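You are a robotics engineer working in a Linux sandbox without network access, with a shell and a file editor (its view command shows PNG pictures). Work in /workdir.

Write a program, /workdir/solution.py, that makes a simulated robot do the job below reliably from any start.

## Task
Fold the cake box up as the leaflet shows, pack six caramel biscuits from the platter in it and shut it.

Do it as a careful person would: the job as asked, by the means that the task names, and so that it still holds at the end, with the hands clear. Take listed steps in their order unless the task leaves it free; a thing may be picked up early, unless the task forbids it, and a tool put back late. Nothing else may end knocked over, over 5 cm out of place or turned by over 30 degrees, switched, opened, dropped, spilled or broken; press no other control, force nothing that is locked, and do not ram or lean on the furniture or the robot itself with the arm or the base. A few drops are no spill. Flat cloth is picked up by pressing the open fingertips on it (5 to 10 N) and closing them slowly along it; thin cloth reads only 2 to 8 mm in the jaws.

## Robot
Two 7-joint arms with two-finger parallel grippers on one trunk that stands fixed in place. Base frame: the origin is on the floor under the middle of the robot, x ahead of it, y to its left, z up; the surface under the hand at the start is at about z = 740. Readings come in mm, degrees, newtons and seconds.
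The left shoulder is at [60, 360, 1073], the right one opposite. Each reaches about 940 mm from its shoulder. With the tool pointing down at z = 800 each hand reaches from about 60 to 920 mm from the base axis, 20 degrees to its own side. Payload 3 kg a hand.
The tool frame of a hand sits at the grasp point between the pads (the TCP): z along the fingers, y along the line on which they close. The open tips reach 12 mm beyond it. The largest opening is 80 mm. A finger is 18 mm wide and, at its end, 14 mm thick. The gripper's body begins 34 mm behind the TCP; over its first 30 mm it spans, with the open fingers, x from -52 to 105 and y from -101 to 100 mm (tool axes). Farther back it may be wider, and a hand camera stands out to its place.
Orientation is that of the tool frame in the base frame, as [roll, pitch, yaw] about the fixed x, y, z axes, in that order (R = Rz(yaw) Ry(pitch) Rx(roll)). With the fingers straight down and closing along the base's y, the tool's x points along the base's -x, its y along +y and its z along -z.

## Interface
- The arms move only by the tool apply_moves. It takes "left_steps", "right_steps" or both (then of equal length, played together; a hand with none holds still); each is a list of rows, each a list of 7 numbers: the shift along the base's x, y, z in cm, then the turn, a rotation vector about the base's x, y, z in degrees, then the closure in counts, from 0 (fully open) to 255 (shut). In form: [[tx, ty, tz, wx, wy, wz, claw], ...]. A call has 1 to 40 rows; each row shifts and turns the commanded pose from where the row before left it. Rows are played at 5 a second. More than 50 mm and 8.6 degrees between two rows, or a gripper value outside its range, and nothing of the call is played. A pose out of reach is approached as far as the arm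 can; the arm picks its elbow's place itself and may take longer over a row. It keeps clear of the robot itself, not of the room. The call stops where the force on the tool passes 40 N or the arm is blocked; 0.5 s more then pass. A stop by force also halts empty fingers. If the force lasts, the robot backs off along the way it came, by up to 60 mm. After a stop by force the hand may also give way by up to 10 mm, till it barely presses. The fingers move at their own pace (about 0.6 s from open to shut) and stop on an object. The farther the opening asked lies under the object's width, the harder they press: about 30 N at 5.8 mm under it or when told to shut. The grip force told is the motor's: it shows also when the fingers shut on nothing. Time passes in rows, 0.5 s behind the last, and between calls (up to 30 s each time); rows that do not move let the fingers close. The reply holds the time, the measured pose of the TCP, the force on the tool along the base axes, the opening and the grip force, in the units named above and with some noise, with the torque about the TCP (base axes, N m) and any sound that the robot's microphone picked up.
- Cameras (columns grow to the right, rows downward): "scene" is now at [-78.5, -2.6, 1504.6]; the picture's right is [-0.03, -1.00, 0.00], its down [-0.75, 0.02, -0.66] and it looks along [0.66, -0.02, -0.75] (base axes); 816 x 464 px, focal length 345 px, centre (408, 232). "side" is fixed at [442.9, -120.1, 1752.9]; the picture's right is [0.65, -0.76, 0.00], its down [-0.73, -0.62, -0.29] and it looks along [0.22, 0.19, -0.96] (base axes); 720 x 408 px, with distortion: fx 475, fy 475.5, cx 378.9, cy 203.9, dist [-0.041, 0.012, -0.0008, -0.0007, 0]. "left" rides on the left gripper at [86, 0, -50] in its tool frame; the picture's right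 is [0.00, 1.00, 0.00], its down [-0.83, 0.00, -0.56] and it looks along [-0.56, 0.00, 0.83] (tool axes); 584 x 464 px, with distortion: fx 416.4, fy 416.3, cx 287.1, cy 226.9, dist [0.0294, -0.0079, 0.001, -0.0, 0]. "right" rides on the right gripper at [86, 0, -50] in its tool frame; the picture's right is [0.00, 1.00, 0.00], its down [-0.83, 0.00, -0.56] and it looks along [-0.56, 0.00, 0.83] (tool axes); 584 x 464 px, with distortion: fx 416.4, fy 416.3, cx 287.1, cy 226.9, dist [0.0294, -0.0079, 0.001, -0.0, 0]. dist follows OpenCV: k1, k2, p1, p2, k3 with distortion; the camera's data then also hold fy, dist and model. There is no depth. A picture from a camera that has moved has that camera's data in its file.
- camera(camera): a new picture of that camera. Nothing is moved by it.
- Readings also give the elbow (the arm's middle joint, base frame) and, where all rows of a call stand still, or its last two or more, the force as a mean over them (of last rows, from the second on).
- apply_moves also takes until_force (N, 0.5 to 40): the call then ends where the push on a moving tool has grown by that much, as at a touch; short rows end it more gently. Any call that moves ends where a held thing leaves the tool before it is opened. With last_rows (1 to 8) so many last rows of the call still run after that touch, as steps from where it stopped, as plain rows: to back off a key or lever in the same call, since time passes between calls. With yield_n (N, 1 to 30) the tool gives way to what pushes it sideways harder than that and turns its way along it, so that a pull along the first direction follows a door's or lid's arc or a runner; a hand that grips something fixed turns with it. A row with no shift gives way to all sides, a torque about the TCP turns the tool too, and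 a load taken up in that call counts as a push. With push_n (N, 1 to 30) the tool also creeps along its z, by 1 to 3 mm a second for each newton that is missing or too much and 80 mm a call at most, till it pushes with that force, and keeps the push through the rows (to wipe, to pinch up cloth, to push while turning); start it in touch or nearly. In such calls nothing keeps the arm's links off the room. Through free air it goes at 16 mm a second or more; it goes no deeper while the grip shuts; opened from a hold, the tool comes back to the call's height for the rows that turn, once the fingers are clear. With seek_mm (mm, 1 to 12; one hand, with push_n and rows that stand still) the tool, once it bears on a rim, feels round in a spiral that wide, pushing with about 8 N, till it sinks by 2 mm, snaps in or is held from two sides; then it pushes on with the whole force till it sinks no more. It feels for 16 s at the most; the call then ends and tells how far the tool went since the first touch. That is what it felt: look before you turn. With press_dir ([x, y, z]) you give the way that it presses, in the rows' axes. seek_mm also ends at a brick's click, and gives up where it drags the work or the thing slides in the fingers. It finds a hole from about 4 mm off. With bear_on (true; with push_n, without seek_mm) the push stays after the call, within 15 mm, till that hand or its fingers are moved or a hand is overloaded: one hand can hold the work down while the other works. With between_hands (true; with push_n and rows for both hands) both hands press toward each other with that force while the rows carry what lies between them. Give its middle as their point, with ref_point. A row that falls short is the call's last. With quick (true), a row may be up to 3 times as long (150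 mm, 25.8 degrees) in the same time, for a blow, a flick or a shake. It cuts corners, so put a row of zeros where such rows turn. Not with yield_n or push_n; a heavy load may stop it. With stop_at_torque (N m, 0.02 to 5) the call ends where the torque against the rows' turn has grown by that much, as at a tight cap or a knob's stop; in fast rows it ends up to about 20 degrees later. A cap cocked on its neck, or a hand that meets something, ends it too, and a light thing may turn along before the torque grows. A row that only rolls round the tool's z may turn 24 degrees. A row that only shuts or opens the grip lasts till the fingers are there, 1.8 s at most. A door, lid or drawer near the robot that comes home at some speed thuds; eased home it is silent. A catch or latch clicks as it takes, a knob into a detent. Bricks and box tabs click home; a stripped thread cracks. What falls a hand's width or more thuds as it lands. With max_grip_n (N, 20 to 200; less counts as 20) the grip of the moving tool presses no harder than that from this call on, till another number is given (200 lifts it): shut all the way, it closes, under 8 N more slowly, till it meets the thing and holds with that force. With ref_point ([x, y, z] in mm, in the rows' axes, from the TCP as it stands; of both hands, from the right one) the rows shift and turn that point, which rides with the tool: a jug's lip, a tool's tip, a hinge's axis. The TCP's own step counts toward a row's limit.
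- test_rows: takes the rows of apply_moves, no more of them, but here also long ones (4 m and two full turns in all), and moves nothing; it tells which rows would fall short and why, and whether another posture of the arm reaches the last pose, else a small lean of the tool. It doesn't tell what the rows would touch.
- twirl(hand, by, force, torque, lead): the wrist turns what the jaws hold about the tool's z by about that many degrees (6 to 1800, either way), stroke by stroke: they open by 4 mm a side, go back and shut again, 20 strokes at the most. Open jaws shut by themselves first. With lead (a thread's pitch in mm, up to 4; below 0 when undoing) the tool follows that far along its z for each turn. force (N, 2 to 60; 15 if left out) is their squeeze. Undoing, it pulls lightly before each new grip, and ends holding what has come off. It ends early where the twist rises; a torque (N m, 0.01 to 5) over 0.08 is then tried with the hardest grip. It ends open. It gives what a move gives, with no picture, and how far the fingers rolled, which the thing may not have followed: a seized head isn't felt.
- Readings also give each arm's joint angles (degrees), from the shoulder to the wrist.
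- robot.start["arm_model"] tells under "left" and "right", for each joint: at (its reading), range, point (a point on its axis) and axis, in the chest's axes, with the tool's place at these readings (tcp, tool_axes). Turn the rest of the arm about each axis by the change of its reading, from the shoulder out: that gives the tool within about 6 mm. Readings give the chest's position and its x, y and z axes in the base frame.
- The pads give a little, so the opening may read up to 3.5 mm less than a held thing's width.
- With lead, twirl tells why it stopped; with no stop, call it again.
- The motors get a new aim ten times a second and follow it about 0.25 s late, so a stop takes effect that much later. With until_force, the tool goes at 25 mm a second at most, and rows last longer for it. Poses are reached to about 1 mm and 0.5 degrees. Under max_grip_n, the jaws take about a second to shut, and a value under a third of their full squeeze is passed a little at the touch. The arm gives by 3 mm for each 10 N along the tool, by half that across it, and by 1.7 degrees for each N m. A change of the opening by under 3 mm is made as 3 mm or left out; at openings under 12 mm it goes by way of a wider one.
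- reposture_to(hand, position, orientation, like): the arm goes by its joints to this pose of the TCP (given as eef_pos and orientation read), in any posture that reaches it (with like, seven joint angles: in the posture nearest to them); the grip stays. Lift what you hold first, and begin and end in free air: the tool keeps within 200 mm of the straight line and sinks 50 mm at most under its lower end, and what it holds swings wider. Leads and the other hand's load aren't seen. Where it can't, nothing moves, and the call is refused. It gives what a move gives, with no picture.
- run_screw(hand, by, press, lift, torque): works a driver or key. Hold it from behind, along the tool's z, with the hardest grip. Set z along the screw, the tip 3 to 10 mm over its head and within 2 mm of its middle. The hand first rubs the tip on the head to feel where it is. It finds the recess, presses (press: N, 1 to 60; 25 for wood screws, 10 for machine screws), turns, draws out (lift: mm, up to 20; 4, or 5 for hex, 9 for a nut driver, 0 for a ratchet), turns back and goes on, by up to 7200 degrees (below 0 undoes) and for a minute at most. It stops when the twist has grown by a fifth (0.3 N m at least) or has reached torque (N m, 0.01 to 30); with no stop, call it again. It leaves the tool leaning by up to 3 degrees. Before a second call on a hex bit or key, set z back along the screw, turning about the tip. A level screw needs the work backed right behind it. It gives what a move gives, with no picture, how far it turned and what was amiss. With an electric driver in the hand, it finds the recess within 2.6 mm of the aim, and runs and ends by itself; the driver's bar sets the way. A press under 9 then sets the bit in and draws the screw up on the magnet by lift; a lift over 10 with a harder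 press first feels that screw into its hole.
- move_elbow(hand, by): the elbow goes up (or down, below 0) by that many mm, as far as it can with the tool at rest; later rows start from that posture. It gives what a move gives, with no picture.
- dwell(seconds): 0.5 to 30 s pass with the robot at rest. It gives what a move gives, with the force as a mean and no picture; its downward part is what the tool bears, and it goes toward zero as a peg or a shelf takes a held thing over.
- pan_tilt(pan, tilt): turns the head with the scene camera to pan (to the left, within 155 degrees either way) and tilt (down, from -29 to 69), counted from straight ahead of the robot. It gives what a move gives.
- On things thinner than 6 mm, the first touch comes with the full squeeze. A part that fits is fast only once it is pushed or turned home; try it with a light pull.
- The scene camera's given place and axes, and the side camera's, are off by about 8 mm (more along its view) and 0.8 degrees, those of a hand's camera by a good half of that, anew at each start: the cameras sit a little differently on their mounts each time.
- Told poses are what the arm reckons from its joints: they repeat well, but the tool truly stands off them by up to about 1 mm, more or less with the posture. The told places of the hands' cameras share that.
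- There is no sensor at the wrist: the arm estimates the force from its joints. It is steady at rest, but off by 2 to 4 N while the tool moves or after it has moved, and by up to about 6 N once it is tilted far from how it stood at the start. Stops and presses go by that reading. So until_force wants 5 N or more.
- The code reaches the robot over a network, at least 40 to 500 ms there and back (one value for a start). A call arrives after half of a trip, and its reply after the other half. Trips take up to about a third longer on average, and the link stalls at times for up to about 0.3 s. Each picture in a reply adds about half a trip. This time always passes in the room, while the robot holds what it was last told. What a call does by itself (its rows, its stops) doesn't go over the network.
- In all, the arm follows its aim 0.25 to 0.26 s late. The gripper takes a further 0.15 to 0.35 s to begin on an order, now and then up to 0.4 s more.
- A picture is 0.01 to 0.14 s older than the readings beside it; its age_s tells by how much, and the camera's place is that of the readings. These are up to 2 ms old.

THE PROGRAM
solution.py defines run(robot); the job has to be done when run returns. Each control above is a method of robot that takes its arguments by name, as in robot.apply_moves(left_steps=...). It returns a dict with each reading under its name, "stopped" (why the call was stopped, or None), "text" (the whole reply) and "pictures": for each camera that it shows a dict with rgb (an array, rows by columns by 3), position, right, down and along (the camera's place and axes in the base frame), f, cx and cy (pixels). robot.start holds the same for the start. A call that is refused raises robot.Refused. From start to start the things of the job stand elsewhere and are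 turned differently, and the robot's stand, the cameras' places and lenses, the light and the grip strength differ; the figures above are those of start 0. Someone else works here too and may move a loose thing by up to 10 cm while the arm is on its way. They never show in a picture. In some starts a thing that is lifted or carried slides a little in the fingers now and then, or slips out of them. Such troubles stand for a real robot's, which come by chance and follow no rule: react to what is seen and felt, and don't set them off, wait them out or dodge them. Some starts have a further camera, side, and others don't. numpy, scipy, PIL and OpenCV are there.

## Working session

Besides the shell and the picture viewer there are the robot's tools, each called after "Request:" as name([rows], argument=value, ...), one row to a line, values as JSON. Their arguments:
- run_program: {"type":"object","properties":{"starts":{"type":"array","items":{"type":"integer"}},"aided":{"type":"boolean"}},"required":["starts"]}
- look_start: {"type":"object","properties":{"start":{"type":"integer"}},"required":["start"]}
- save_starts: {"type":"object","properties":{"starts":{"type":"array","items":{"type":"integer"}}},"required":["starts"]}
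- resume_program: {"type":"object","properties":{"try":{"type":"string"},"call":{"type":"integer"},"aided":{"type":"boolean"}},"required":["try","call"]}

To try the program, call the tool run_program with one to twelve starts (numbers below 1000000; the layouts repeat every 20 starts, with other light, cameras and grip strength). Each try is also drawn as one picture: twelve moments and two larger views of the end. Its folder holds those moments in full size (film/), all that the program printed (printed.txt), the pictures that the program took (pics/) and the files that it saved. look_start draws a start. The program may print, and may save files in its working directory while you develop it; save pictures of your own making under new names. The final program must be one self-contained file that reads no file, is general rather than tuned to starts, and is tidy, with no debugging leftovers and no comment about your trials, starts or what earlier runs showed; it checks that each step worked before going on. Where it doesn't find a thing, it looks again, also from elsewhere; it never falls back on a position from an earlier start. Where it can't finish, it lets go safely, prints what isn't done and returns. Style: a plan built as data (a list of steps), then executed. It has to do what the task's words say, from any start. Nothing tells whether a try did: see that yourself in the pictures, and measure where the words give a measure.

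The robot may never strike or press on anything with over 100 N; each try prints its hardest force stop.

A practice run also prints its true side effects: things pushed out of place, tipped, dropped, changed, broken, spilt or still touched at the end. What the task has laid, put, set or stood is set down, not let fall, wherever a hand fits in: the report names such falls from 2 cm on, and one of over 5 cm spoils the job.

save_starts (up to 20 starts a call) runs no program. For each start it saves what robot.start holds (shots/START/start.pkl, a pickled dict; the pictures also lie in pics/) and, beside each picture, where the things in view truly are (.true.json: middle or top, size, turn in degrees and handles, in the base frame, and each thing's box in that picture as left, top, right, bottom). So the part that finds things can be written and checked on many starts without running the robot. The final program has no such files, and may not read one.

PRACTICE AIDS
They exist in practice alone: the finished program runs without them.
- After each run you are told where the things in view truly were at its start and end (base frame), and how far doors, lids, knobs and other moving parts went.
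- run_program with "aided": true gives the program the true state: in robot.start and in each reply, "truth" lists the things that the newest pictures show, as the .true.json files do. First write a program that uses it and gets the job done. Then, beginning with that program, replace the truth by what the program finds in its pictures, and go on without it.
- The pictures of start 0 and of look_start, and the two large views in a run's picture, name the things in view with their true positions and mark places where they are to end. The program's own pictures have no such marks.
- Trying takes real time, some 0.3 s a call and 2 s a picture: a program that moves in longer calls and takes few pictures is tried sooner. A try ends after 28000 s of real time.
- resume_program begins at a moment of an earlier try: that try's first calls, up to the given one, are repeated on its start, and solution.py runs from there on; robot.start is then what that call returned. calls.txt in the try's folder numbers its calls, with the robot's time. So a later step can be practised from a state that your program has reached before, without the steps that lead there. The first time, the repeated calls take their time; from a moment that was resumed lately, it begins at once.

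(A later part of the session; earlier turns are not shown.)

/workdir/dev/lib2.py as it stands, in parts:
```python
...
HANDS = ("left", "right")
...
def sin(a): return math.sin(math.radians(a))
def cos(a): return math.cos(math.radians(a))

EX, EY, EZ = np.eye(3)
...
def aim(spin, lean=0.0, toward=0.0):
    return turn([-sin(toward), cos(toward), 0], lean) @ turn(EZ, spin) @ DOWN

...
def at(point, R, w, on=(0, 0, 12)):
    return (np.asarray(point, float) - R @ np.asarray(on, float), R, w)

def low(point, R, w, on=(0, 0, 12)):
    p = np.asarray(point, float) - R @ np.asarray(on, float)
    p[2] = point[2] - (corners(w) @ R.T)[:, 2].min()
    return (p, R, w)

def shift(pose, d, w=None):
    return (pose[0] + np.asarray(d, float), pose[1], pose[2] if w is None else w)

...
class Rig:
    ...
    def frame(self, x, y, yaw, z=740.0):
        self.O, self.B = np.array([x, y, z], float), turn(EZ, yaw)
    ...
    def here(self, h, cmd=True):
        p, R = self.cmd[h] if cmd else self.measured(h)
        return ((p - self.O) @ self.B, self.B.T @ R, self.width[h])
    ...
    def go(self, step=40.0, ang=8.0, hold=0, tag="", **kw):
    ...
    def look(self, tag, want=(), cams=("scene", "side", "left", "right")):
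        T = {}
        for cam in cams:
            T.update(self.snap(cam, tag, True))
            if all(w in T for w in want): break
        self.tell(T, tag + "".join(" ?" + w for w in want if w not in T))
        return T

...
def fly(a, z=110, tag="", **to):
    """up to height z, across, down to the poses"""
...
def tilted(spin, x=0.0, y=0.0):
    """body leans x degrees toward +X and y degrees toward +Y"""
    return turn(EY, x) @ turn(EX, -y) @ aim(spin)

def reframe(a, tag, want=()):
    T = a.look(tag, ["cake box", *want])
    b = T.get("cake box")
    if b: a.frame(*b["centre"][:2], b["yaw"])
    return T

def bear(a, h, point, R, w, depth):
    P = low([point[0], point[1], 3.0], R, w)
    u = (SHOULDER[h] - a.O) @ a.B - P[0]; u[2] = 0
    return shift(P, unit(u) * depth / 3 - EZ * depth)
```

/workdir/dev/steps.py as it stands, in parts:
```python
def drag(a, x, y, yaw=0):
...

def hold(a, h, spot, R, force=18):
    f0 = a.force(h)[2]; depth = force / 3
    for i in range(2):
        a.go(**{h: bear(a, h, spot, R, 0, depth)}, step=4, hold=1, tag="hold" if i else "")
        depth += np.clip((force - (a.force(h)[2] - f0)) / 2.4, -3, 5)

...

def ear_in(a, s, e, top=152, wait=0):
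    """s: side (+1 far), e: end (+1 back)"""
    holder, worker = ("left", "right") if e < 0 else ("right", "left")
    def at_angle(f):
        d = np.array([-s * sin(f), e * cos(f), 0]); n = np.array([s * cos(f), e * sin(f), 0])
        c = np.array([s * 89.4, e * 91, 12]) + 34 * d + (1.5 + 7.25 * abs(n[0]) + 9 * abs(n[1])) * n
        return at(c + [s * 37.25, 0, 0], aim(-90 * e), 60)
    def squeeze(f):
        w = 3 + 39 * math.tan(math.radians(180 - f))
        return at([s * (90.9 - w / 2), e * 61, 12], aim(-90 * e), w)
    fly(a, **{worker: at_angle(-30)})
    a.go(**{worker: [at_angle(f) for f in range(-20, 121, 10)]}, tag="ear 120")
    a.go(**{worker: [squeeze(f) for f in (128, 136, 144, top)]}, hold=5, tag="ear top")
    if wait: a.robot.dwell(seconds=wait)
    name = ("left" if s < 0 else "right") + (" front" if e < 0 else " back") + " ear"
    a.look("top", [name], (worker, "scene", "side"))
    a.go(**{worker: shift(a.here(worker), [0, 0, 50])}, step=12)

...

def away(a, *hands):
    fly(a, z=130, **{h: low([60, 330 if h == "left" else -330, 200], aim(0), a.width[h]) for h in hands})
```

View /workdir/v/sheet.png

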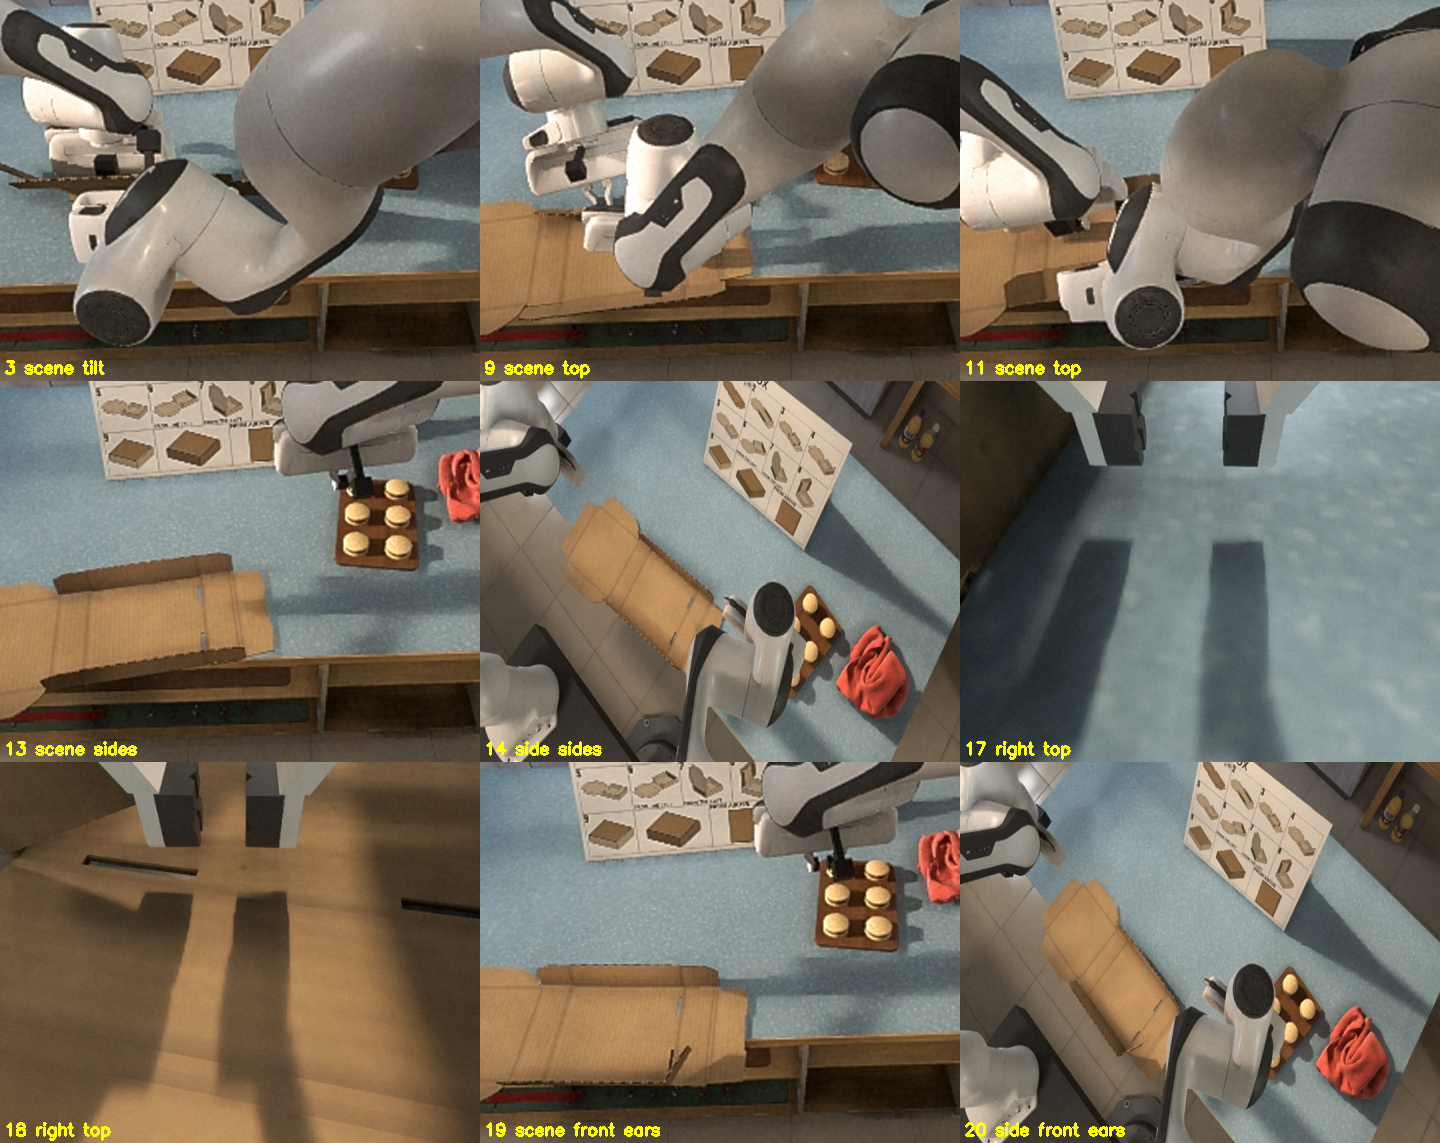

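```bash
cd /workdir; python3 - <<'E'
s=open('dev/steps.py').read()
s=s.replace('''def hold(a, h, spot, R, force=18):''','''def hold(a, h, spot, R, force=18, w=0):''').replace("a.go(**{h: bear(a, h, spot, R, 0, depth)}, step=4, hold=1,","a.go(**{h: bear(a, h, spot, R, w, depth)}, step=4, hold=1,")
i=s.index('def ear_in'); j=s.index('def away')
s=s[:i]+'''def ear_in(a, s, e, top=147, wait=0):
    """s: side (+1 far), e: end (+1 back)"""
    worker = "right" if e < 0 else "left"
    def at_angle(f):
        d = np.array([-s * sin(f), e * cos(f), 0]); n = np.array([s * cos(f), e * sin(f), 0])
        g = np.clip(f, 0, 90)
        R = aim(-e * (90 + s * (90 - g)), float(np.interp(f, [60, 100], [10, 0])), math.degrees(math.atan2(n[1], n[0])))
        k = 1 if R[:, 1] @ (d if f < 90 else -s * EX) > 0 else -1
        c = np.array([s * 89.4, e * 91, 13]) + float(np.interp(f, [80, 120], [42, 34])) * d + (1.5 + 7.25 * abs(R[:, 1] @ n) + 9 * abs(R[:, 0] @ n)) * n
        return at(c, R, 64, (0, k * 39.25, 12))
    def squeeze(f):
        w = 3 + 39 * math.tan(math.radians(180 - f))
        return at([s * (90.9 - w / 2), e * 61, 13], aim(-90 * e), w)
    name = ("left" if s < 0 else "right") + (" front" if e < 0 else " back") + " ear"
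    P = shift(at_angle(0), [s * 16, 0, 0])
    fly(a, **{worker: P})
    a.go(**{worker: [at_angle(f) for f in range(0, 41, 8)]}, hold=2, tag="ear 40")
    a.look("40", [name], ("scene", "side"))
    a.go(**{worker: [at_angle(f) for f in range(48, 121, 8)]}, tag="ear 120")
    a.go(**{worker: [squeeze(f) for f in (128, 136, top)]}, hold=5, tag="ear top")
    if wait: a.robot.dwell(seconds=wait)
    a.look("top", [name], (worker, "scene", "side"))
    a.go(**{worker: [squeeze(125), at_angle(120), at_angle(100), at_angle(80), at_angle(70)]}, step=12)
    a.go(**{worker: shift(a.here(worker), [0, 0, 60])})
    reframe(a, "rest", [name])

def hold_flat(a, h):
    spot, R = ([0, 158], tilted(0, 12, 0)) if h == "left" else ([0, -150], tilted(0, 12, 0))
    w = 80 if h == "left" else 60
    fly(a, **{h: low([*spot, 12], R, w)})
    hold(a, h, spot, R, 16, w)

'''+s[j:]
s=s.replace("{h: low([60, 330 if h == \"left\" else -330, 200], aim(0), a.width[h]) for h in hands}","{h: low([60, 380 if h == \"left\" else -430, 200], aim(0), a.width[h]) for h in hands}")
open('dev/steps.py','w').write(s)
E
cat dev/lib2.py dev/steps.py > solution.py; cat >> solution.py <<'E'

def run(robot):
    a = Rig(robot)
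    a.frame(468, 221, 8)
    drag(a, 466, 220)
    hold_flat(a, "left")
    ear_in(a, 1, -1, wait=15)
    ear_in(a, -1, -1, top=160)
    away(a, *HANDS)
    reframe(a, "front ears", ["right front ear", "left front ear"])
    hold_flat(a, "right")
    ear_in(a, 1, 1, wait=5)
    ear_in(a, -1, 1, wait=25)
    away(a, *HANDS)
    reframe(a, "back ears", ["right back ear", "left back ear"])
E
```

```text
(no output)
```

Request:
resume_program(try="019_start0", call=62, aided=true)

```text
start 0: the program ran to its end; ended at 311 s after 61 calls; force stops 0; side effects: none; picture: runs/020_start0/film.png
truly, at the start (base frame, mm): cake box middle [527.0, 110.0, 741.0], turned -3.0 degrees; caramel biscuit middle [764.0, -233.0, 758.0], turned 82.0 degrees; cake box inside top [527.0, 112.0, 743.0], turned -3.0 degrees; caramel biscuit middle [775.0, -158.0, 758.0], turned 122.0 degrees; caramel biscuit middle [687.0, -223.0, 758.0], turned 162.0 degrees; caramel biscuit middle [698.0, -147.0, 758.0], turned -158.0 degrees; caramel biscuit middle [610.0, -212.0, 758.0], turned -118.0 degrees; caramel biscuit middle [621.0, -136.0, 758.0], turned -78.0 degrees; cake box right back ear middle [648.0, 222.0, 741.0], turned to 0.0 degrees (shut 90.0, open 0.0); cake box right side middle [641.0, 103.0, 741.0], turned to 0.0 degrees (shut 90.0, open 0.0); cake box right lid wing middle [645.0, 340.0, 741.0], turned to 0.0 degrees (shut 90.0, open 0.0); cake box back wall middle [534.0, 229.0, 741.0], turned to -0.0 degrees (shut 90.0, open 0.0); cake box lid middle [541.0, 343.0, 741.0], turned to 0.0 degrees (shut 90.0, open 0.0); cake box inner wall middle [516.0, -64.0, 741.0], turned to 0.0 degrees (shut 90.0, open 0.0); cake box leaflet middle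 [947.0, 155.0, 873.0], turned -84.0 degrees; cake box wall top middle [518.0, -37.0, 741.0], turned to -0.0 degrees (shut 90.0, open 0.0)
truly, at the end (base frame, mm): cake box middle [469.0, 213.0, 742.0], turned 16.0 degrees; caramel biscuit middle [764.0, -233.0, 758.0], turned 82.0 degrees; cake box inside top [468.0, 215.0, 743.0], turned 16.0 degrees; caramel biscuit middle [775.0, -158.0, 758.0], turned 122.0 degrees; caramel biscuit middle [687.0, -223.0, 758.0], turned 162.0 degrees; caramel biscuit middle [698.0, -147.0, 758.0], turned -158.0 degrees; caramel biscuit middle [610.0, -212.0, 758.0], turned -118.0 degrees; caramel biscuit middle [621.0, -136.0, 758.0], turned -78.0 degrees; platter middle [693.0, -185.0, 744.0], turned 82.0 degrees; cake box lid flap middle [377.0, 544.0, 742.0], turned to 0.2 degrees (shut 90.0, open 0.0); cake box right lid wing middle [506.0, 469.0, 742.0], turned to 1.1 degrees (shut 90.0, open 0.0); cake box lid middle [406.0, 438.0, 742.0], turned to -1.6 degrees (shut 90.0, open 0.0); cake box left lid wing middle [305.0, 413.0, 742.0], turned to 0.1 degrees (shut 90.0, open 0.0); red t-shirt middle [776.0, -407.0, 772.0], its own corners (two of the hem, then the upper outer ends) [[758.0, -416.0, 761.0], [779.0, -422.0, 741.0], [795.0, -347.0, 741.0], [800.0, -512.0, 747.0]], the middle of its top edge [838.0, -411.0, 741.0], 19% lying open; cake box right back ear middle [511.0, 340.0, 769.0], turned to 45.3 degrees (shut 90.0, open 0.0); cake box inner wall middle [516.0, 45.0, 742.0], turned to -0.0 degrees (shut 90.0, open 0.0)
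truly, parts that move: cake box right back ear turns from 90 (shut) to 0 (open) degrees: 0 at the start, -7.5 to 118.6 on the way, 45.3 at the end; cake box right side turns from 90 (shut) to 0 (open) degrees: 0 at the start, 0 to 138.2 on the way, 79.8 at the end; cake box right lid wing turns from 90 (shut) to 0 (open) degrees: 0 at the start, 0 to 1.4 on the way, 1.1 at the end; cake box back wall turns from 90 (shut) to 0 (open) degrees: -0 at the start, -0 to 16.8 on the way, 1.3 at the end; cake box lid turns from 90 (shut) to 0 (open) degrees: 0 at the start, -1.6 to 0.1 on the way, -1.6 at the end; cake box inner wall turns from 90 (shut) to 0 (open) degrees: 0 at the start, 0 to 0.1 on the way, -0 at the end; cake box wall top turns from 90 (shut) to 0 (open) degrees: -0 at the start, -0.1 to 0.5 on the way, 0 at the end; cake box lid flap turns from 90 (shut) to 0 (open) degrees: 0 at the start, 0 to 0.3 on the way, 0.2 at the end
```

```bash
cd /workdir; dev/L 190
```

```text
    drag |  | box ([468.0, 221.0, 741.0], 8.0, 0)
[165] touch: L(-2,260,6) e(-0.5,-0.3,3.3)/0.4 F(-3,-0,16) w0 R(-1,-120,6) e(-0.1,0.3,2.6)/0.0 F(-0,1,3) w0 
[166] drag: L(37,256,6) e(-0.7,0.2,3.3)/0.1 F(-6,2,15) w0 R(-22,-120,6) e(0.8,-0.7,0.0)/0.1 F(3,-0,4) w0 
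    drag |  | box ([467.0, 220.0, 741.0], 1.0, 0)
[173] hold: L(-1,158,5) e(0.0,-0.1,4.4)/0.1 F(-3,-1,13) w80 
[181] ear 40: R(96,-100,14) e(-0.0,-0.4,1.2)/0.2 F(1,-2,1) w64 
    40 | f.front ear 41; f.side 85 | box ([467.0, 220.0, 743.0], 1.0, 1)
[185] ear 120: R(93,-85,13) e(0.1,-0.2,0.1)/0.1 F(1,-2,1) w64 
[187] ear top: R(77,-61,14) e(-0.1,0.1,0.6)/0.1 F(-1,0,1) w28 
    top | f.front ear 153; f.side 81 | box ([462.0, 219.0, 742.0], 0.0, 0)
    rest | f.front ear 86; f.side 83 | box ([483.0, 216.0, 742.0], 6.0, 0)
[214] ear 40: R(-96,-100,14) e(-0.3,0.1,0.9)/0.2 F(-0,-1,-1) w64 
    40 | n.front ear 40; n.side 83 | box ([483.0, 216.0, 744.0], 6.0, 2)
[218] ear 120: R(-92,-85,14) e(0.5,0.2,0.7)/0.2 F(1,-2,-0) w64 
[220] ear top: R(-82,-61,14) e(0.4,0.3,0.5)/0.2 F(1,-1,-1) w18 
    top | n.front ear 171; n.side 80 | box ([490.0, 219.0, 742.0], 9.0, 1)
    rest | n.front ear 92; n.side 77 | box ([489.0, 219.0, 742.0], 8.0, 0)
    front ears ?right front ear ?left front ear |  | box ([489.0, 219.0, 742.0], 8.0, 0)
[234] hold: R(0,-149,5) e(2.2,2.0,7.6)/0.4 F(-4,-2,17) w61 
[243] ear 40: L(94,99,13) e(-1.7,-0.3,0.4)/0.4 F(2,1,1) w64 
    40 | n.front ear 92; f.back ear 42; f.front ear 86; f.side 84 | box ([489.0, 219.0, 741.0], 9.0, 0)
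[247] ear 120: L(91,85,14) e(-1.9,-0.4,1.0)/0.2 F(0,2,2) w64 
[249] ear top: L(75,61,14) e(-2.1,-0.5,0.8)/0.1 F(1,1,1) w28 
    top | n.front ear 92; f.back ear 60; f.front ear 86; f.side 84 | box ([486.0, 218.0, 741.0], 10.0, 0)
    rest | n.front ear 92; f.back ear 45; f.front ear 86; f.side 80 | box ([485.0, 218.0, 741.0], 10.0, 0)
[269] ear 40: L(-97,100,13) e(-1.2,0.5,0.3)/0.3 F(1,-0,1) w64 
    40 | n.back ear 40; n.front ear 92; n.side 82; f.front ear 86 | box ([485.0, 218.0, 741.0], 10.0, 0)
[272] ear 120: L(-94,85,13) e(-1.4,0.3,0.1)/0.2 F(2,2,1) w64 
[276] ear top: L(-78,61,13) e(-1.1,0.3,-0.1)/0.2 F(3,-0,3) w28 
    top | n.back ear 152; n.front ear 92; n.side 82; f.front ear 86 | box ([489.0, 218.0, 741.0], 9.0, 0)
    rest | n.back ear 86; n.front ear 92; n.side 83; f.front ear 86 | box ([469.0, 214.0, 741.0], 16.0, 0)
    back ears ?left back ear | f.back ear 45 | box ([469.0, 213.0, 742.0], 16.0, 0)
```

```bash
cd /workdir; ls; ls dev runs; cat dev/lib2.py; cat dev/steps.py
```

```text
dev
pics
runs
shots
solution.py
start0
v
dev:
L
edges.py
layouts.py
lib0.py
lib1.py
lib2.py
sheet.py
steps.py
vis.py

runs:
002_start0
003_start0
004_start0
005_start0
006_start0
007_start0
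008_start0
009_start0
010_start0
011_start0
012_start0
013_start0
014_start0
015_start17
016_start0
017_start0
018_start0
019_start0
020_start0
import math, pickle, builtins
import numpy as np
from scipy.spatial.transform import Rotation as Rot

HANDS = ("left", "right")
def print(*a):
    with open("log.txt", "a") as f: builtins.print(*a, file=f)
np.set_printoptions(precision=1, suppress=True, linewidth=200)

def unit(v):
    v = np.asarray(v, float)
    return v / np.linalg.norm(v)

def turn(axis, deg):
    return Rot.from_rotvec(unit(axis) * deg, degrees=True).as_matrix()

def sin(a): return math.sin(math.radians(a))
def cos(a): return math.cos(math.radians(a))

EX, EY, EZ = np.eye(3)
DOWN = np.diag([-1.0, 1.0, -1.0])

def aim(spin, lean=0.0, toward=0.0):
    return turn([-sin(toward), cos(toward), 0], lean) @ turn(EZ, spin) @ DOWN

def corners(w):
    return np.array([[x, s * (w / 2 + y), 12.0] for x in (-9, 9) for s in (-1, 1) for y in (0, 14.5)])

def at(point, R, w, on=(0, 0, 12)):
    return (np.asarray(point, float) - R @ np.asarray(on, float), R, w)

def low(point, R, w, on=(0, 0, 12)):
    p = np.asarray(point, float) - R @ np.asarray(on, float)
    p[2] = point[2] - (corners(w) @ R.T)[:, 2].min()
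    return (p, R, w)

def shift(pose, d, w=None):
    return (pose[0] + np.asarray(d, float), pose[1], pose[2] if w is None else w)

# ---- dev only: clearance model
def _boxes(w):
    h = w / 2
    return {"f+": ([-9, h, -6], [9, h + 14.5, 12]), "f-": ([-9, -h - 14.5, -6], [9, -h, 12]),
            "F+": ([-10, h, -34], [10, h + 26, -12]), "F-": ([-10, -h - 26, -34], [10, -h, -12]),
            "body": ([-21, -102, -100], [21, 102, -34]), "mid": ([-32, -45, -110], [32, 45, -60]),
            "block": ([-52, -17, -80], [-30, 17, -45]), "cam": ([70, -22, -85], [112, 22, -36]), "stalk": ([20, -10, -100], [90, 10, -70])}
def _cloud(pose, elbow):
    p, R, w = pose
    pts, rad, name = [], [], []
    for n, (a, b) in _boxes(w).items():
        g = np.stack(np.meshgrid(*[np.linspace(a[i], b[i], max(2, int((b[i] - a[i]) / 12) + 1)) for i in range(3)]), -1).reshape(-1, 3)
        pts.append(p + g @ R.T); rad += [0] * len(g); name += [n] * len(g)
    z = R[:, 2]; F = p - 207 * z
    u = F - elbow; u = unit(u - z * (u @ z)); W = F - 88 * u; a6 = np.cross(z, u)
    S = [(p - 135 * z, 42, "w7"), (p - 170 * z, 46, "w7"), (F, 48, "w6"), (F - 25 * z, 46, "w6"), ((F + W) / 2, 50, "w6"), (W, 52, "w6"), (W + 45 * a6, 48, "w5"), (W - 45 * a6, 48, "w5")]
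    S += [(W + (elbow - W) * t, 62, "fore") for t in (.15, .3, .45, .6, .8)]
    pts.append(np.array([s[0] for s in S])); rad += [s[1] for s in S]; name += [s[2] for s in S]
    return np.vstack(pts), np.array(rad), name
def clearance(A, B):
    from scipy.spatial.distance import cdist
    d = cdist(A[0], B[0]) - A[1][:, None] - B[1][None]
    i, j = np.unravel_index(d.argmin(), d.shape)
    return d[i, j], A[2][i], B[2][j]

class Rig:
    def __init__(self, robot):
        self.robot = robot
        self.last = robot.start
        self.O, self.B = np.zeros(3), np.eye(3)
        self.cmd = {h: self.measured(h) for h in HANDS}
        self.width = {h: min(80.0, self.last[h + "_width"] + 0.1) for h in HANDS}
        self.shots = []
        self.moved = HANDS
        self.T = {}
    def frame(self, x, y, yaw, z=740.0):
        self.O, self.B = np.array([x, y, z], float), turn(EZ, yaw)
    def measured(self, h):
        return (np.array(self.last[h + "_eef_pos"], float),
                Rot.from_euler("xyz", self.last[h + "_orientation"], degrees=True).as_matrix())
    def here(self, h, cmd=True):
        p, R = self.cmd[h] if cmd else self.measured(h)
        return ((p - self.O) @ self.B, self.B.T @ R, self.width[h])
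    def sync(self, h):
        self.cmd[h] = self.measured(h)
    def force(self, h):
        return np.array(self.last[h + "_contact_force"]) @ self.B
    def go(self, step=40.0, ang=8.0, hold=0, tag="", **kw):
        paths = {h: kw.pop(h) for h in HANDS if h in kw}
        paths = {h: [v] if isinstance(v, tuple) else list(v) for h, v in paths.items()}
        m = max(len(v) for v in paths.values())
        rows = {h: [] for h in paths}
        cur = dict(self.cmd); wid = dict(self.width)
        worst = (1e9,)
        for i in range(m):
            d, n = {}, 1
            old = dict(cur)
            for h, v in paths.items():
                p, R, w = v[min(i, len(v) - 1)]
                p, R = self.O + self.B @ p, self.B @ R
                dp, dw = p - cur[h][0], Rot.from_matrix(R @ cur[h][1].T).as_rotvec(degrees=True)
                d[h] = dp, dw, wid[h], w
                cur[h] = p, R; wid[h] = w
                n = max(n, math.ceil(np.linalg.norm(dp) / step - 1e-6), math.ceil(np.linalg.norm(dw) / ang - 1e-6))
            for h, (dp, dw, w0, w1) in d.items():
                for k in range(n):
                    w = w0 + (w1 - w0) * (k + 1) / n
                    rows[h].append([float(x) for x in (*(dp / n / 10), *(dw / n), np.clip(255 * (1 - w / 80), 0, 255))])
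            for t in np.linspace(0, 1, min(n, 4) + 1)[1:]:
                C = [_cloud((old[h][0] + t * d[h][0], Rot.from_rotvec(t * d[h][1], degrees=True).as_matrix() @ old[h][1], wid[h]) if h in d else (*old[h], wid[h]),
                            np.array(self.last[h + "_elbow"])) for h in HANDS]
                c = clearance(*C)
                if c[0] < worst[0]: worst = (*c, i)
        for h in rows:
            rows[h] += [[0.0] * 6 + [rows[h][-1][6]]] * hold
        total = len(next(iter(rows.values())))
        for k in range(0, total, 40):
            self.last = self.robot.apply_moves(**{h + "_steps": r[k:k + 40] for h, r in rows.items()}, **kw)
            if self.last["stopped"]:
                break
        self.moved = list(paths)
        for h in paths:
            self.cmd[h] = cur[h]; self.width[h] = wid[h]
        self.log(tag + (f" CLEAR {worst[0]:.0f} {worst[1]}/{worst[2]}@{worst[3]}" if worst[0] < 20 else ""))
        for h in paths:
            if self.last["stopped"] or "push_n" in kw or (np.linalg.norm(self.measured(h)[0] - cur[h][0]) > 2.5 and np.linalg.norm(self.last[h + "_contact_force"]) < 3.5): self.sync(h)
        return self.last
    def log(self, tag):
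        extra = [l for l in self.last["text"].split("\n") if l.strip() and not l.startswith(("stops so far", "time", "left_", "right_", "chest", "head", "left joints", "right joints")) and "as much as was" not in l]
        if not tag and not extra: return
        s = f"[{self.last['time']:.0f}] {tag}:"
        for h in self.moved:
            p, R, _ = self.here(h, False)
            e = (self.measured(h)[0] - self.cmd[h][0]) @ self.B
            ea = np.linalg.norm(Rot.from_matrix(self.measured(h)[1] @ self.cmd[h][1].T).as_rotvec(degrees=True))
            f = lambda v, k=0: "(" + ",".join(f"{x:.{k}f}" for x in v) + ")"
            s += f" {h[0].upper()}{f(p + R[:, 2] * 12)} e{f(e, 1)}/{ea:.1f} F{f(self.force(h))} w{self.last[h + '_width']:.0f}"
        print(s, [e[:150] for e in extra] or "")
    def snap(self, cam="side", tag="", quiet=False):
        r = self.robot.camera(camera=cam)
        self.shots.append((tag, cam, r["pictures"][cam], r.get("truth")))
        pickle.dump(self.shots, open("shots.pkl", "wb"))
        T = {t["name"].replace("cake box ", ""): t for t in r.get("truth") or []}
        self.T.update(T)
        if not quiet: self.tell(T, tag)
        return T
    def tell(self, T, tag):
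        short = lambda n: n.replace("left ", "n.").replace("right ", "f.")
        b = T.get("cake box")
        print("   ", tag, "|", "; ".join(short(n) + f" {t['now']:.0f}" for n, t in sorted(T.items()) if "now" in t and abs(t["now"]) > 2.4),
              "| box", (b["centre"], b["yaw"], b["tilt"]) if b else None)
    def look(self, tag, want=(), cams=("scene", "side", "left", "right")):
        T = {}
        for cam in cams:
            T.update(self.snap(cam, tag, True))
            if all(w in T for w in want): break
        self.tell(T, tag + "".join(" ?" + w for w in want if w not in T))
        return T

def pad(point, R, w, toward, up=0.0):
    """the pad that faces `toward` touches point, `up` mm from its tip"""
    s = -1 if R[:, 1] @ np.asarray(toward, float) > 0 else 1
    return at(point, R, w, (0, s * w / 2, 12 - up))

SHOULDER = {"left": np.array([60, 360, 1073.0]), "right": np.array([60, -360, 1073.0])}
def press(a, h, point, R, w, depth=7.0, tag="hold"):
    """come down on the card at point and bear on it"""
    P = low([point[0], point[1], point[2] if len(point) > 2 else 3.0], R, w)
    u = (SHOULDER[h] - a.O) @ a.B - P[0]; u[2] = 0; u = unit(u)
    a.go(**{h: shift(P, [0, 0, 8])})
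    a.go(**{h: [P, shift(P, u * depth / 3 - EZ * depth)]}, step=4, hold=1, tag=tag)
    return P

def split(h, R):
    """(swing rotation vector, spin) of an orientation"""
    up = -R[:, 2]
    ax = np.cross(EZ, up); n = np.linalg.norm(ax)
    swing = ax / n * math.degrees(math.atan2(n, up[2])) if n > 1e-9 else np.zeros(3)
    S = Rot.from_rotvec(-swing, degrees=True).as_matrix() @ R @ DOWN
    mid = -73 if h == "left" else 73
    return swing, (math.degrees(math.atan2(S[1, 0], S[0, 0])) - mid + 180) % 360 - 180 + mid

def between(h, P, Q, n=4):
    (s0, t0), (s1, t1) = split(h, P[1]), split(h, Q[1])
    return [(P[0] + (Q[0] - P[0]) * t, Rot.from_rotvec(s0 + (s1 - s0) * t, degrees=True).as_matrix() @ aim(t0 + (t1 - t0) * t), P[2] + (Q[2] - P[2]) * t) for t in np.arange(1, n + 1) / n]

def fly(a, z=110, tag="", **to):
    """up to height z, across, down to the poses"""
    paths = {}
    for h, Q in to.items():
        P = a.here(h)
        P1, Q1 = shift(P, EZ * max(0, z - P[0][2])), shift(Q, EZ * max(0, z - Q[0][2]))
        paths[h] = [P1] + between(h, P1, Q1) + [Q]
    a.go(tag=tag, **paths)

def tilted(spin, x=0.0, y=0.0):
    """body leans x degrees toward +X and y degrees toward +Y"""
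    return turn(EY, x) @ turn(EX, -y) @ aim(spin)

def reframe(a, tag, want=()):
    T = a.look(tag, ["cake box", *want])
    b = T.get("cake box")
    if b: a.frame(*b["centre"][:2], b["yaw"])
    return T

def bear(a, h, point, R, w, depth):
    P = low([point[0], point[1], 3.0], R, w)
    u = (SHOULDER[h] - a.O) @ a.B - P[0]; u[2] = 0
    return shift(P, unit(u) * depth / 3 - EZ * depth)

def drag(a, x, y, yaw=0):
    for i in range(4):
        reframe(a, "drag")
        cur = (*a.O[:2], math.degrees(math.atan2(a.B[1, 0], a.B[0, 0])))
        if abs(cur[0] - x) < 4 and abs(cur[1] - y) < 10 and abs(cur[2] - yaw) < 1.5: return
        spots = {"left": ([0, 260], tilted(0, 20, 0)), "right": ([0, -120], tilted(0, -15, -8))}
        fly(a, **{h: low([*p, 12], R, 0) for h, (p, R) in spots.items()})
        a.go(step=4, **{h: bear(a, h, p, R, 0, 3.5) for h, (p, R) in spots.items()}, tag="touch")
        held = {h: a.here(h) for h in HANDS}
        O, B = a.O, a.B
        g = 1.15
        paths = {h: [] for h in HANDS}
        for t in np.linspace(0, g, 6)[1:]:
            Bt = turn(EZ, cur[2] + (yaw - cur[2]) * t); Ot = np.array([cur[0] + (x - cur[0]) * t, cur[1] + (y - cur[1]) * t, 740])
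            for h, (p, R, w) in held.items():
                paths[h].append(((Ot + Bt @ p - O) @ B, B.T @ Bt @ R, w))
        a.go(step=8, **paths, tag="drag")
        a.go(left=shift(a.here("left"), [0, 0, 100]), right=shift(a.here("right"), [0, 0, 100]))

def tilt_far(a, top=60):
    Rh = tilted(-180, 20, 0); spot = [106, 60]; Y = -65
    def hook(t, r=213):
        R = tilted(180, -45 - max(0, t) / 3)
        return at([89.4 - r * cos(t), Y, r * sin(t)], R, 0, (9, 0, 12))
    fly(a, left=low([*spot, 12], Rh, 0), right=shift(hook(-4), [-35, 0, 0]))
    down = bear(a, "left", spot, Rh, 0, 6)
    a.go(left=down, right=hook(-4), step=5, tag="pin far")
    a.go(right=[hook(t) for t in range(-4, top + 1, 4)], hold=8, tag="tilt")
    a.look("tilt", ["right side"])
    ts = np.linspace(top, -4, 17)
    a.go(right=[hook(t) for t in ts], left=[bear(a, "left", spot, Rh, 0, np.interp(t, [35, 50], [1.5, 6])) if t > 35 else shift(bear(a, "left", spot, Rh, 0, 1.5), EZ * 25 * math.tan(math.radians(35 - max(t, 0)))) for t in ts], tag="lower")
    a.go(left=shift(a.here("left"), [0, 0, 60]))

def sweep(hinge, out, f, R, length=48.1, floor=1.5):
    """pose of the shut hand that has folded a flap to f degrees; out: the flat flap's direction"""
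    out = np.asarray(out, float)
    n = -out * sin(f) + EZ * cos(f); d = out * cos(f) + EZ * sin(f)
    h = np.asarray(hinge, float) - 1.5 * n
    t = R[:, 2]
    C = corners(0) @ R.T - 12 * t
    if t @ n < 0:
        tip = h + length * d + 12 * t - 9 * R[:, 0]
    else:
        tip = h + (length - 12) * d - n * (C @ n).max()
    if floor is not None:
        tip = tip - t * max(0, floor - tip[2] - C[:, 2].min()) / -t[2]
    return at(tip, R, 0)

def hold(a, h, spot, R, force=18, w=0):
    f0 = a.force(h)[2]; depth = force / 3
    for i in range(2):
        a.go(**{h: bear(a, h, spot, R, w, depth)}, step=4, hold=1, tag="hold" if i else "")
        depth += np.clip((force - (a.force(h)[2] - f0)) / 2.4, -3, 5)

def side_pass(a, s, f0, top, wait=0):
    holder, worker = ("left", "right") if s < 0 else ("right", "left")
    sy = 1 if holder == "left" else -1
    Rh = tilted(-180 if s < 0 else 0, 0, 12 * sy); spot = [-s * (40 if top > 90 else 0), sy * 40]
    lean = 0 if top < 90 else -10 * sy
    Rw = tilted(180, -45, lean) if s < 0 else tilted(0, 40, lean)
    arc = lambda f: sweep([s * 89.4, -sy * 40, 1.5], [s, 0, 0], f, Rw, floor=None if s < 0 else 1.5)
    fly(a, **{holder: low([*spot, 12], Rh, 0), worker: shift(arc(f0), [s * 25, 0, 0])})
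    hold(a, holder, spot, Rh)
    a.go(**{worker: arc(f0)}, step=8, tag="under")
    a.go(**{worker: [arc(f) for f in np.linspace(f0, top, int((top - f0) / 6))]}, hold=4, tag="top")
    if wait: a.robot.dwell(seconds=wait)
    a.look("top", ["left side" if s < 0 else "right side"])
    a.go(**{worker: [arc(f) for f in np.linspace(top, top * 0.42, 8)]})
    a.go(**{worker: [shift(a.here(worker), [s * 15, 0, 0]), shift(a.here(worker), [s * 15, 0, 60])], holder: [a.here(holder), shift(a.here(holder), [0, 0, 90])]})
    reframe(a, "rest", ["left side" if s < 0 else "right side"])

def ear_in(a, s, e, top=147, wait=0):
    """s: side (+1 far), e: end (+1 back)"""
    worker = "right" if e < 0 else "left"
    def at_angle(f):
        d = np.array([-s * sin(f), e * cos(f), 0]); n = np.array([s * cos(f), e * sin(f), 0])
        g = np.clip(f, 0, 90)
        R = aim(-e * (90 + s * (90 - g)), float(np.interp(f, [60, 100], [10, 0])), math.degrees(math.atan2(n[1], n[0])))
        k = 1 if R[:, 1] @ (d if f < 90 else -s * EX) > 0 else -1
        c = np.array([s * 89.4, e * 91, 13]) + float(np.interp(f, [80, 120], [42, 34])) * d + (1.5 + 7.25 * abs(R[:, 1] @ n) + 9 * abs(R[:, 0] @ n)) * n
        return at(c, R, 64, (0, k * 39.25, 12))
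    def squeeze(f):
        w = 3 + 39 * math.tan(math.radians(180 - f))
        return at([s * (90.9 - w / 2), e * 61, 13], aim(-90 * e), w)
    name = ("left" if s < 0 else "right") + (" front" if e < 0 else " back") + " ear"
    P = shift(at_angle(0), [s * 16, 0, 0])
    fly(a, **{worker: P})
    a.go(**{worker: [at_angle(f) for f in range(0, 41, 8)]}, hold=2, tag="ear 40")
    a.look("40", [name], ("scene", "side"))
    a.go(**{worker: [at_angle(f) for f in range(48, 121, 8)]}, tag="ear 120")
    a.go(**{worker: [squeeze(f) for f in (128, 136, top)]}, hold=5, tag="ear top")
    if wait: a.robot.dwell(seconds=wait)
    a.look("top", [name], (worker, "scene", "side"))
    a.go(**{worker: [squeeze(125), at_angle(120), at_angle(100), at_angle(80), at_angle(70)]}, step=12)
    a.go(**{worker: shift(a.here(worker), [0, 0, 60])})
    reframe(a, "rest", [name])

def hold_flat(a, h):
    spot, R = ([0, 158], tilted(0, 12, 0)) if h == "left" else ([0, -150], tilted(0, 12, 0))
    w = 80 if h == "left" else 60
    fly(a, **{h: low([*spot, 12], R, w)})
    hold(a, h, spot, R, 16, w)

def away(a, *hands):
    fly(a, z=130, **{h: low([60, 380 if h == "left" else -430, 200], aim(0), a.width[h]) for h in hands})
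```

```bash
cd /workdir; cat dev/L dev/sheet.py dev/vis.py dev/edges.py; sed -n '/^def run/,$p' solution.py; ls runs/020*; tail -30 runs/020*/calls.txt | cut -c1-150
```

```text
#!/bin/bash
cat $(ls -d /workdir/runs/* | tail -1)/log.txt | cut -c1-${1:-170}
import sys, pickle, glob, numpy as np, cv2
run=sorted(glob.glob('/workdir/runs/*'))[-1] if len(sys.argv)<2 or sys.argv[1]=='-' else sorted(glob.glob('/workdir/runs/'+sys.argv[1]+'*'))[0]
s=pickle.load(open(run+'/shots.pkl','rb'))
sel=eval(sys.argv[2]) if len(sys.argv)>2 else range(len(s))
cols=int(sys.argv[3]) if len(sys.argv)>3 else 4
W=int(sys.argv[4]) if len(sys.argv)>4 else 400; H=int(W*464/584)
ims=[]
for k in sel:
    tag,cam,pic=s[k][:3]
    im=pic['rgb']
    if cam in('left','right') and pic['down'][2]>0: im=im[::-1,::-1]
    if cam=='scene': im=im[130:362,230:522]
    im=cv2.resize(np.ascontiguousarray(im),(W,H),interpolation=cv2.INTER_AREA if im.shape[1]>W else cv2.INTER_CUBIC)
    cv2.putText(im,f'{k} {cam} {tag}',(4,H-8),0,0.55,(255,255,0),2); ims.append(im)
while len(ims)%cols: ims.append(np.zeros_like(ims[0]))
cv2.imwrite('/workdir/v/sheet.png',np.vstack([np.hstack(ims[i:i+cols]) for i in range(0,len(ims),cols)])[...,::-1])
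import numpy as np, cv2, pickle, json
def project(pic, P):
    d = np.asarray(P, float) - pic["position"]
    z = d @ pic["along"]; x = d @ pic["right"] / z; y = d @ pic["down"] / z
    if "dist" in pic:
        k1, k2, p1, p2, k3 = pic["dist"]
        r2 = x * x + y * y; g = 1 + k1 * r2 + k2 * r2 ** 2 + k3 * r2 ** 3
        x, y = x * g + 2 * p1 * x * y + p2 * (r2 + 2 * x * x), y * g + p1 * (r2 + 2 * y * y) + 2 * p2 * x * y
    return np.stack([pic["f"] * x + pic["cx"], pic.get("fy", pic["f"]) * y + pic["cy"]], -1)
def ortho(pic, origin, ex, ey, w, h, s):
    u, v = np.meshgrid(np.arange(int(w * s)) / s, np.arange(int(h * s)) / s)
    P = np.asarray(origin) + u[..., None] * np.asarray(ex) + v[..., None] * np.asarray(ey)
    q = project(pic, P).astype(np.float32)
    return cv2.remap(pic["rgb"], q[..., 0], q[..., 1], cv2.INTER_CUBIC)
import pickle,sys,numpy as np,cv2
sys.path.insert(0,'dev'); from vis import *
ims=[]
for s in range(20):
    st=pickle.load(open(f'shots/{s}/start.pkl','rb')); pic={k:(np.array(v) if isinstance(v,list) else v) for k,v in st['pictures']['scene'].items()}
    o=ortho(pic,[1150,950,740],[0,-1,0],[-1,0,0],1600,950,0.25)
    f=o.astype(float)+1; b=np.log(f[...,2]/f[...,0]); ref=np.median(b[90:150,50:330]); 
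    m=(b>ref-0.2)&(f.sum(2)>150)
    ys,xs=[],[]
    for u in range(60,340,3):
        col=np.convolve(m[:,u],np.ones(4),'same')>=4; i=np.nonzero(col[140:215])[0]
        if len(i): ys.append(950-u*4); xs.append(1150-(i.max()+140+1.5)*4)
    ys,xs=np.array(ys),np.array(xs); best=None
    rng=np.random.default_rng(0)
    for _ in range(400):
        i,j=rng.choice(len(ys),2,replace=False); k=(xs[i]-xs[j])/(ys[i]-ys[j]); r=np.abs(xs-xs[i]-k*(ys-ys[i]))<4
        if abs(k)<.3 and (best is None or r.sum()>best.sum()): best=r
    k,c=np.polyfit(ys[best],xs[best],1)
    print(s,f'edge x(y=0)={c:.0f} x(200)={c+200*k:.0f} yaw={-np.degrees(np.arctan(k)):.1f}',best.sum())
    cv2.putText(o,str(s),(5,20),0,.7,(255,255,0),2); ims.append(o)
cv2.imwrite('v/orthos.png',np.vstack([np.hstack(ims[i:i+4]) for i in range(0,20,4)])[...,::-1])
def run(robot):
    a = Rig(robot)
    a.frame(468, 221, 8)
    drag(a, 466, 220)
    hold_flat(a, "left")
    ear_in(a, 1, -1, wait=15)
    ear_in(a, -1, -1, top=160)
    away(a, *HANDS)
    reframe(a, "front ears", ["right front ear", "left front ear"])
    hold_flat(a, "right")
    ear_in(a, 1, 1, wait=5)
    ear_in(a, -1, 1, wait=25)
    away(a, *HANDS)
    reframe(a, "back ears", ["right back ear", "left back ear"])
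calls.txt
film
film.png
log.txt
pics
printed.txt
shots.pkl
solution.py
94 228.6 s camera
95 228.7 s camera
96 231.8 s apply_moves
97 233.5 s apply_moves
98 234.5 s apply_moves
99 240.8 s apply_moves
100 243.1 s apply_moves
101 243.2 s camera
102 246.7 s apply_moves
103 248.9 s apply_moves
104 254.5 s dwell
105 254.6 s camera
106 257.7 s apply_moves
107 259.5 s apply_moves
108 259.6 s camera
109 266.6 s apply_moves
110 268.8 s apply_moves
111 268.9 s camera
112 272.5 s apply_moves
113 276.3 s apply_moves
114 301.9 s dwell
115 302.0 s camera
116 304.9 s apply_moves
117 306.1 s apply_moves
118 306.2 s camera
119 310.3 s apply_moves
120 310.4 s camera
121 310.6 s camera
122 310.8 s camera
123 311.0 s camera
```

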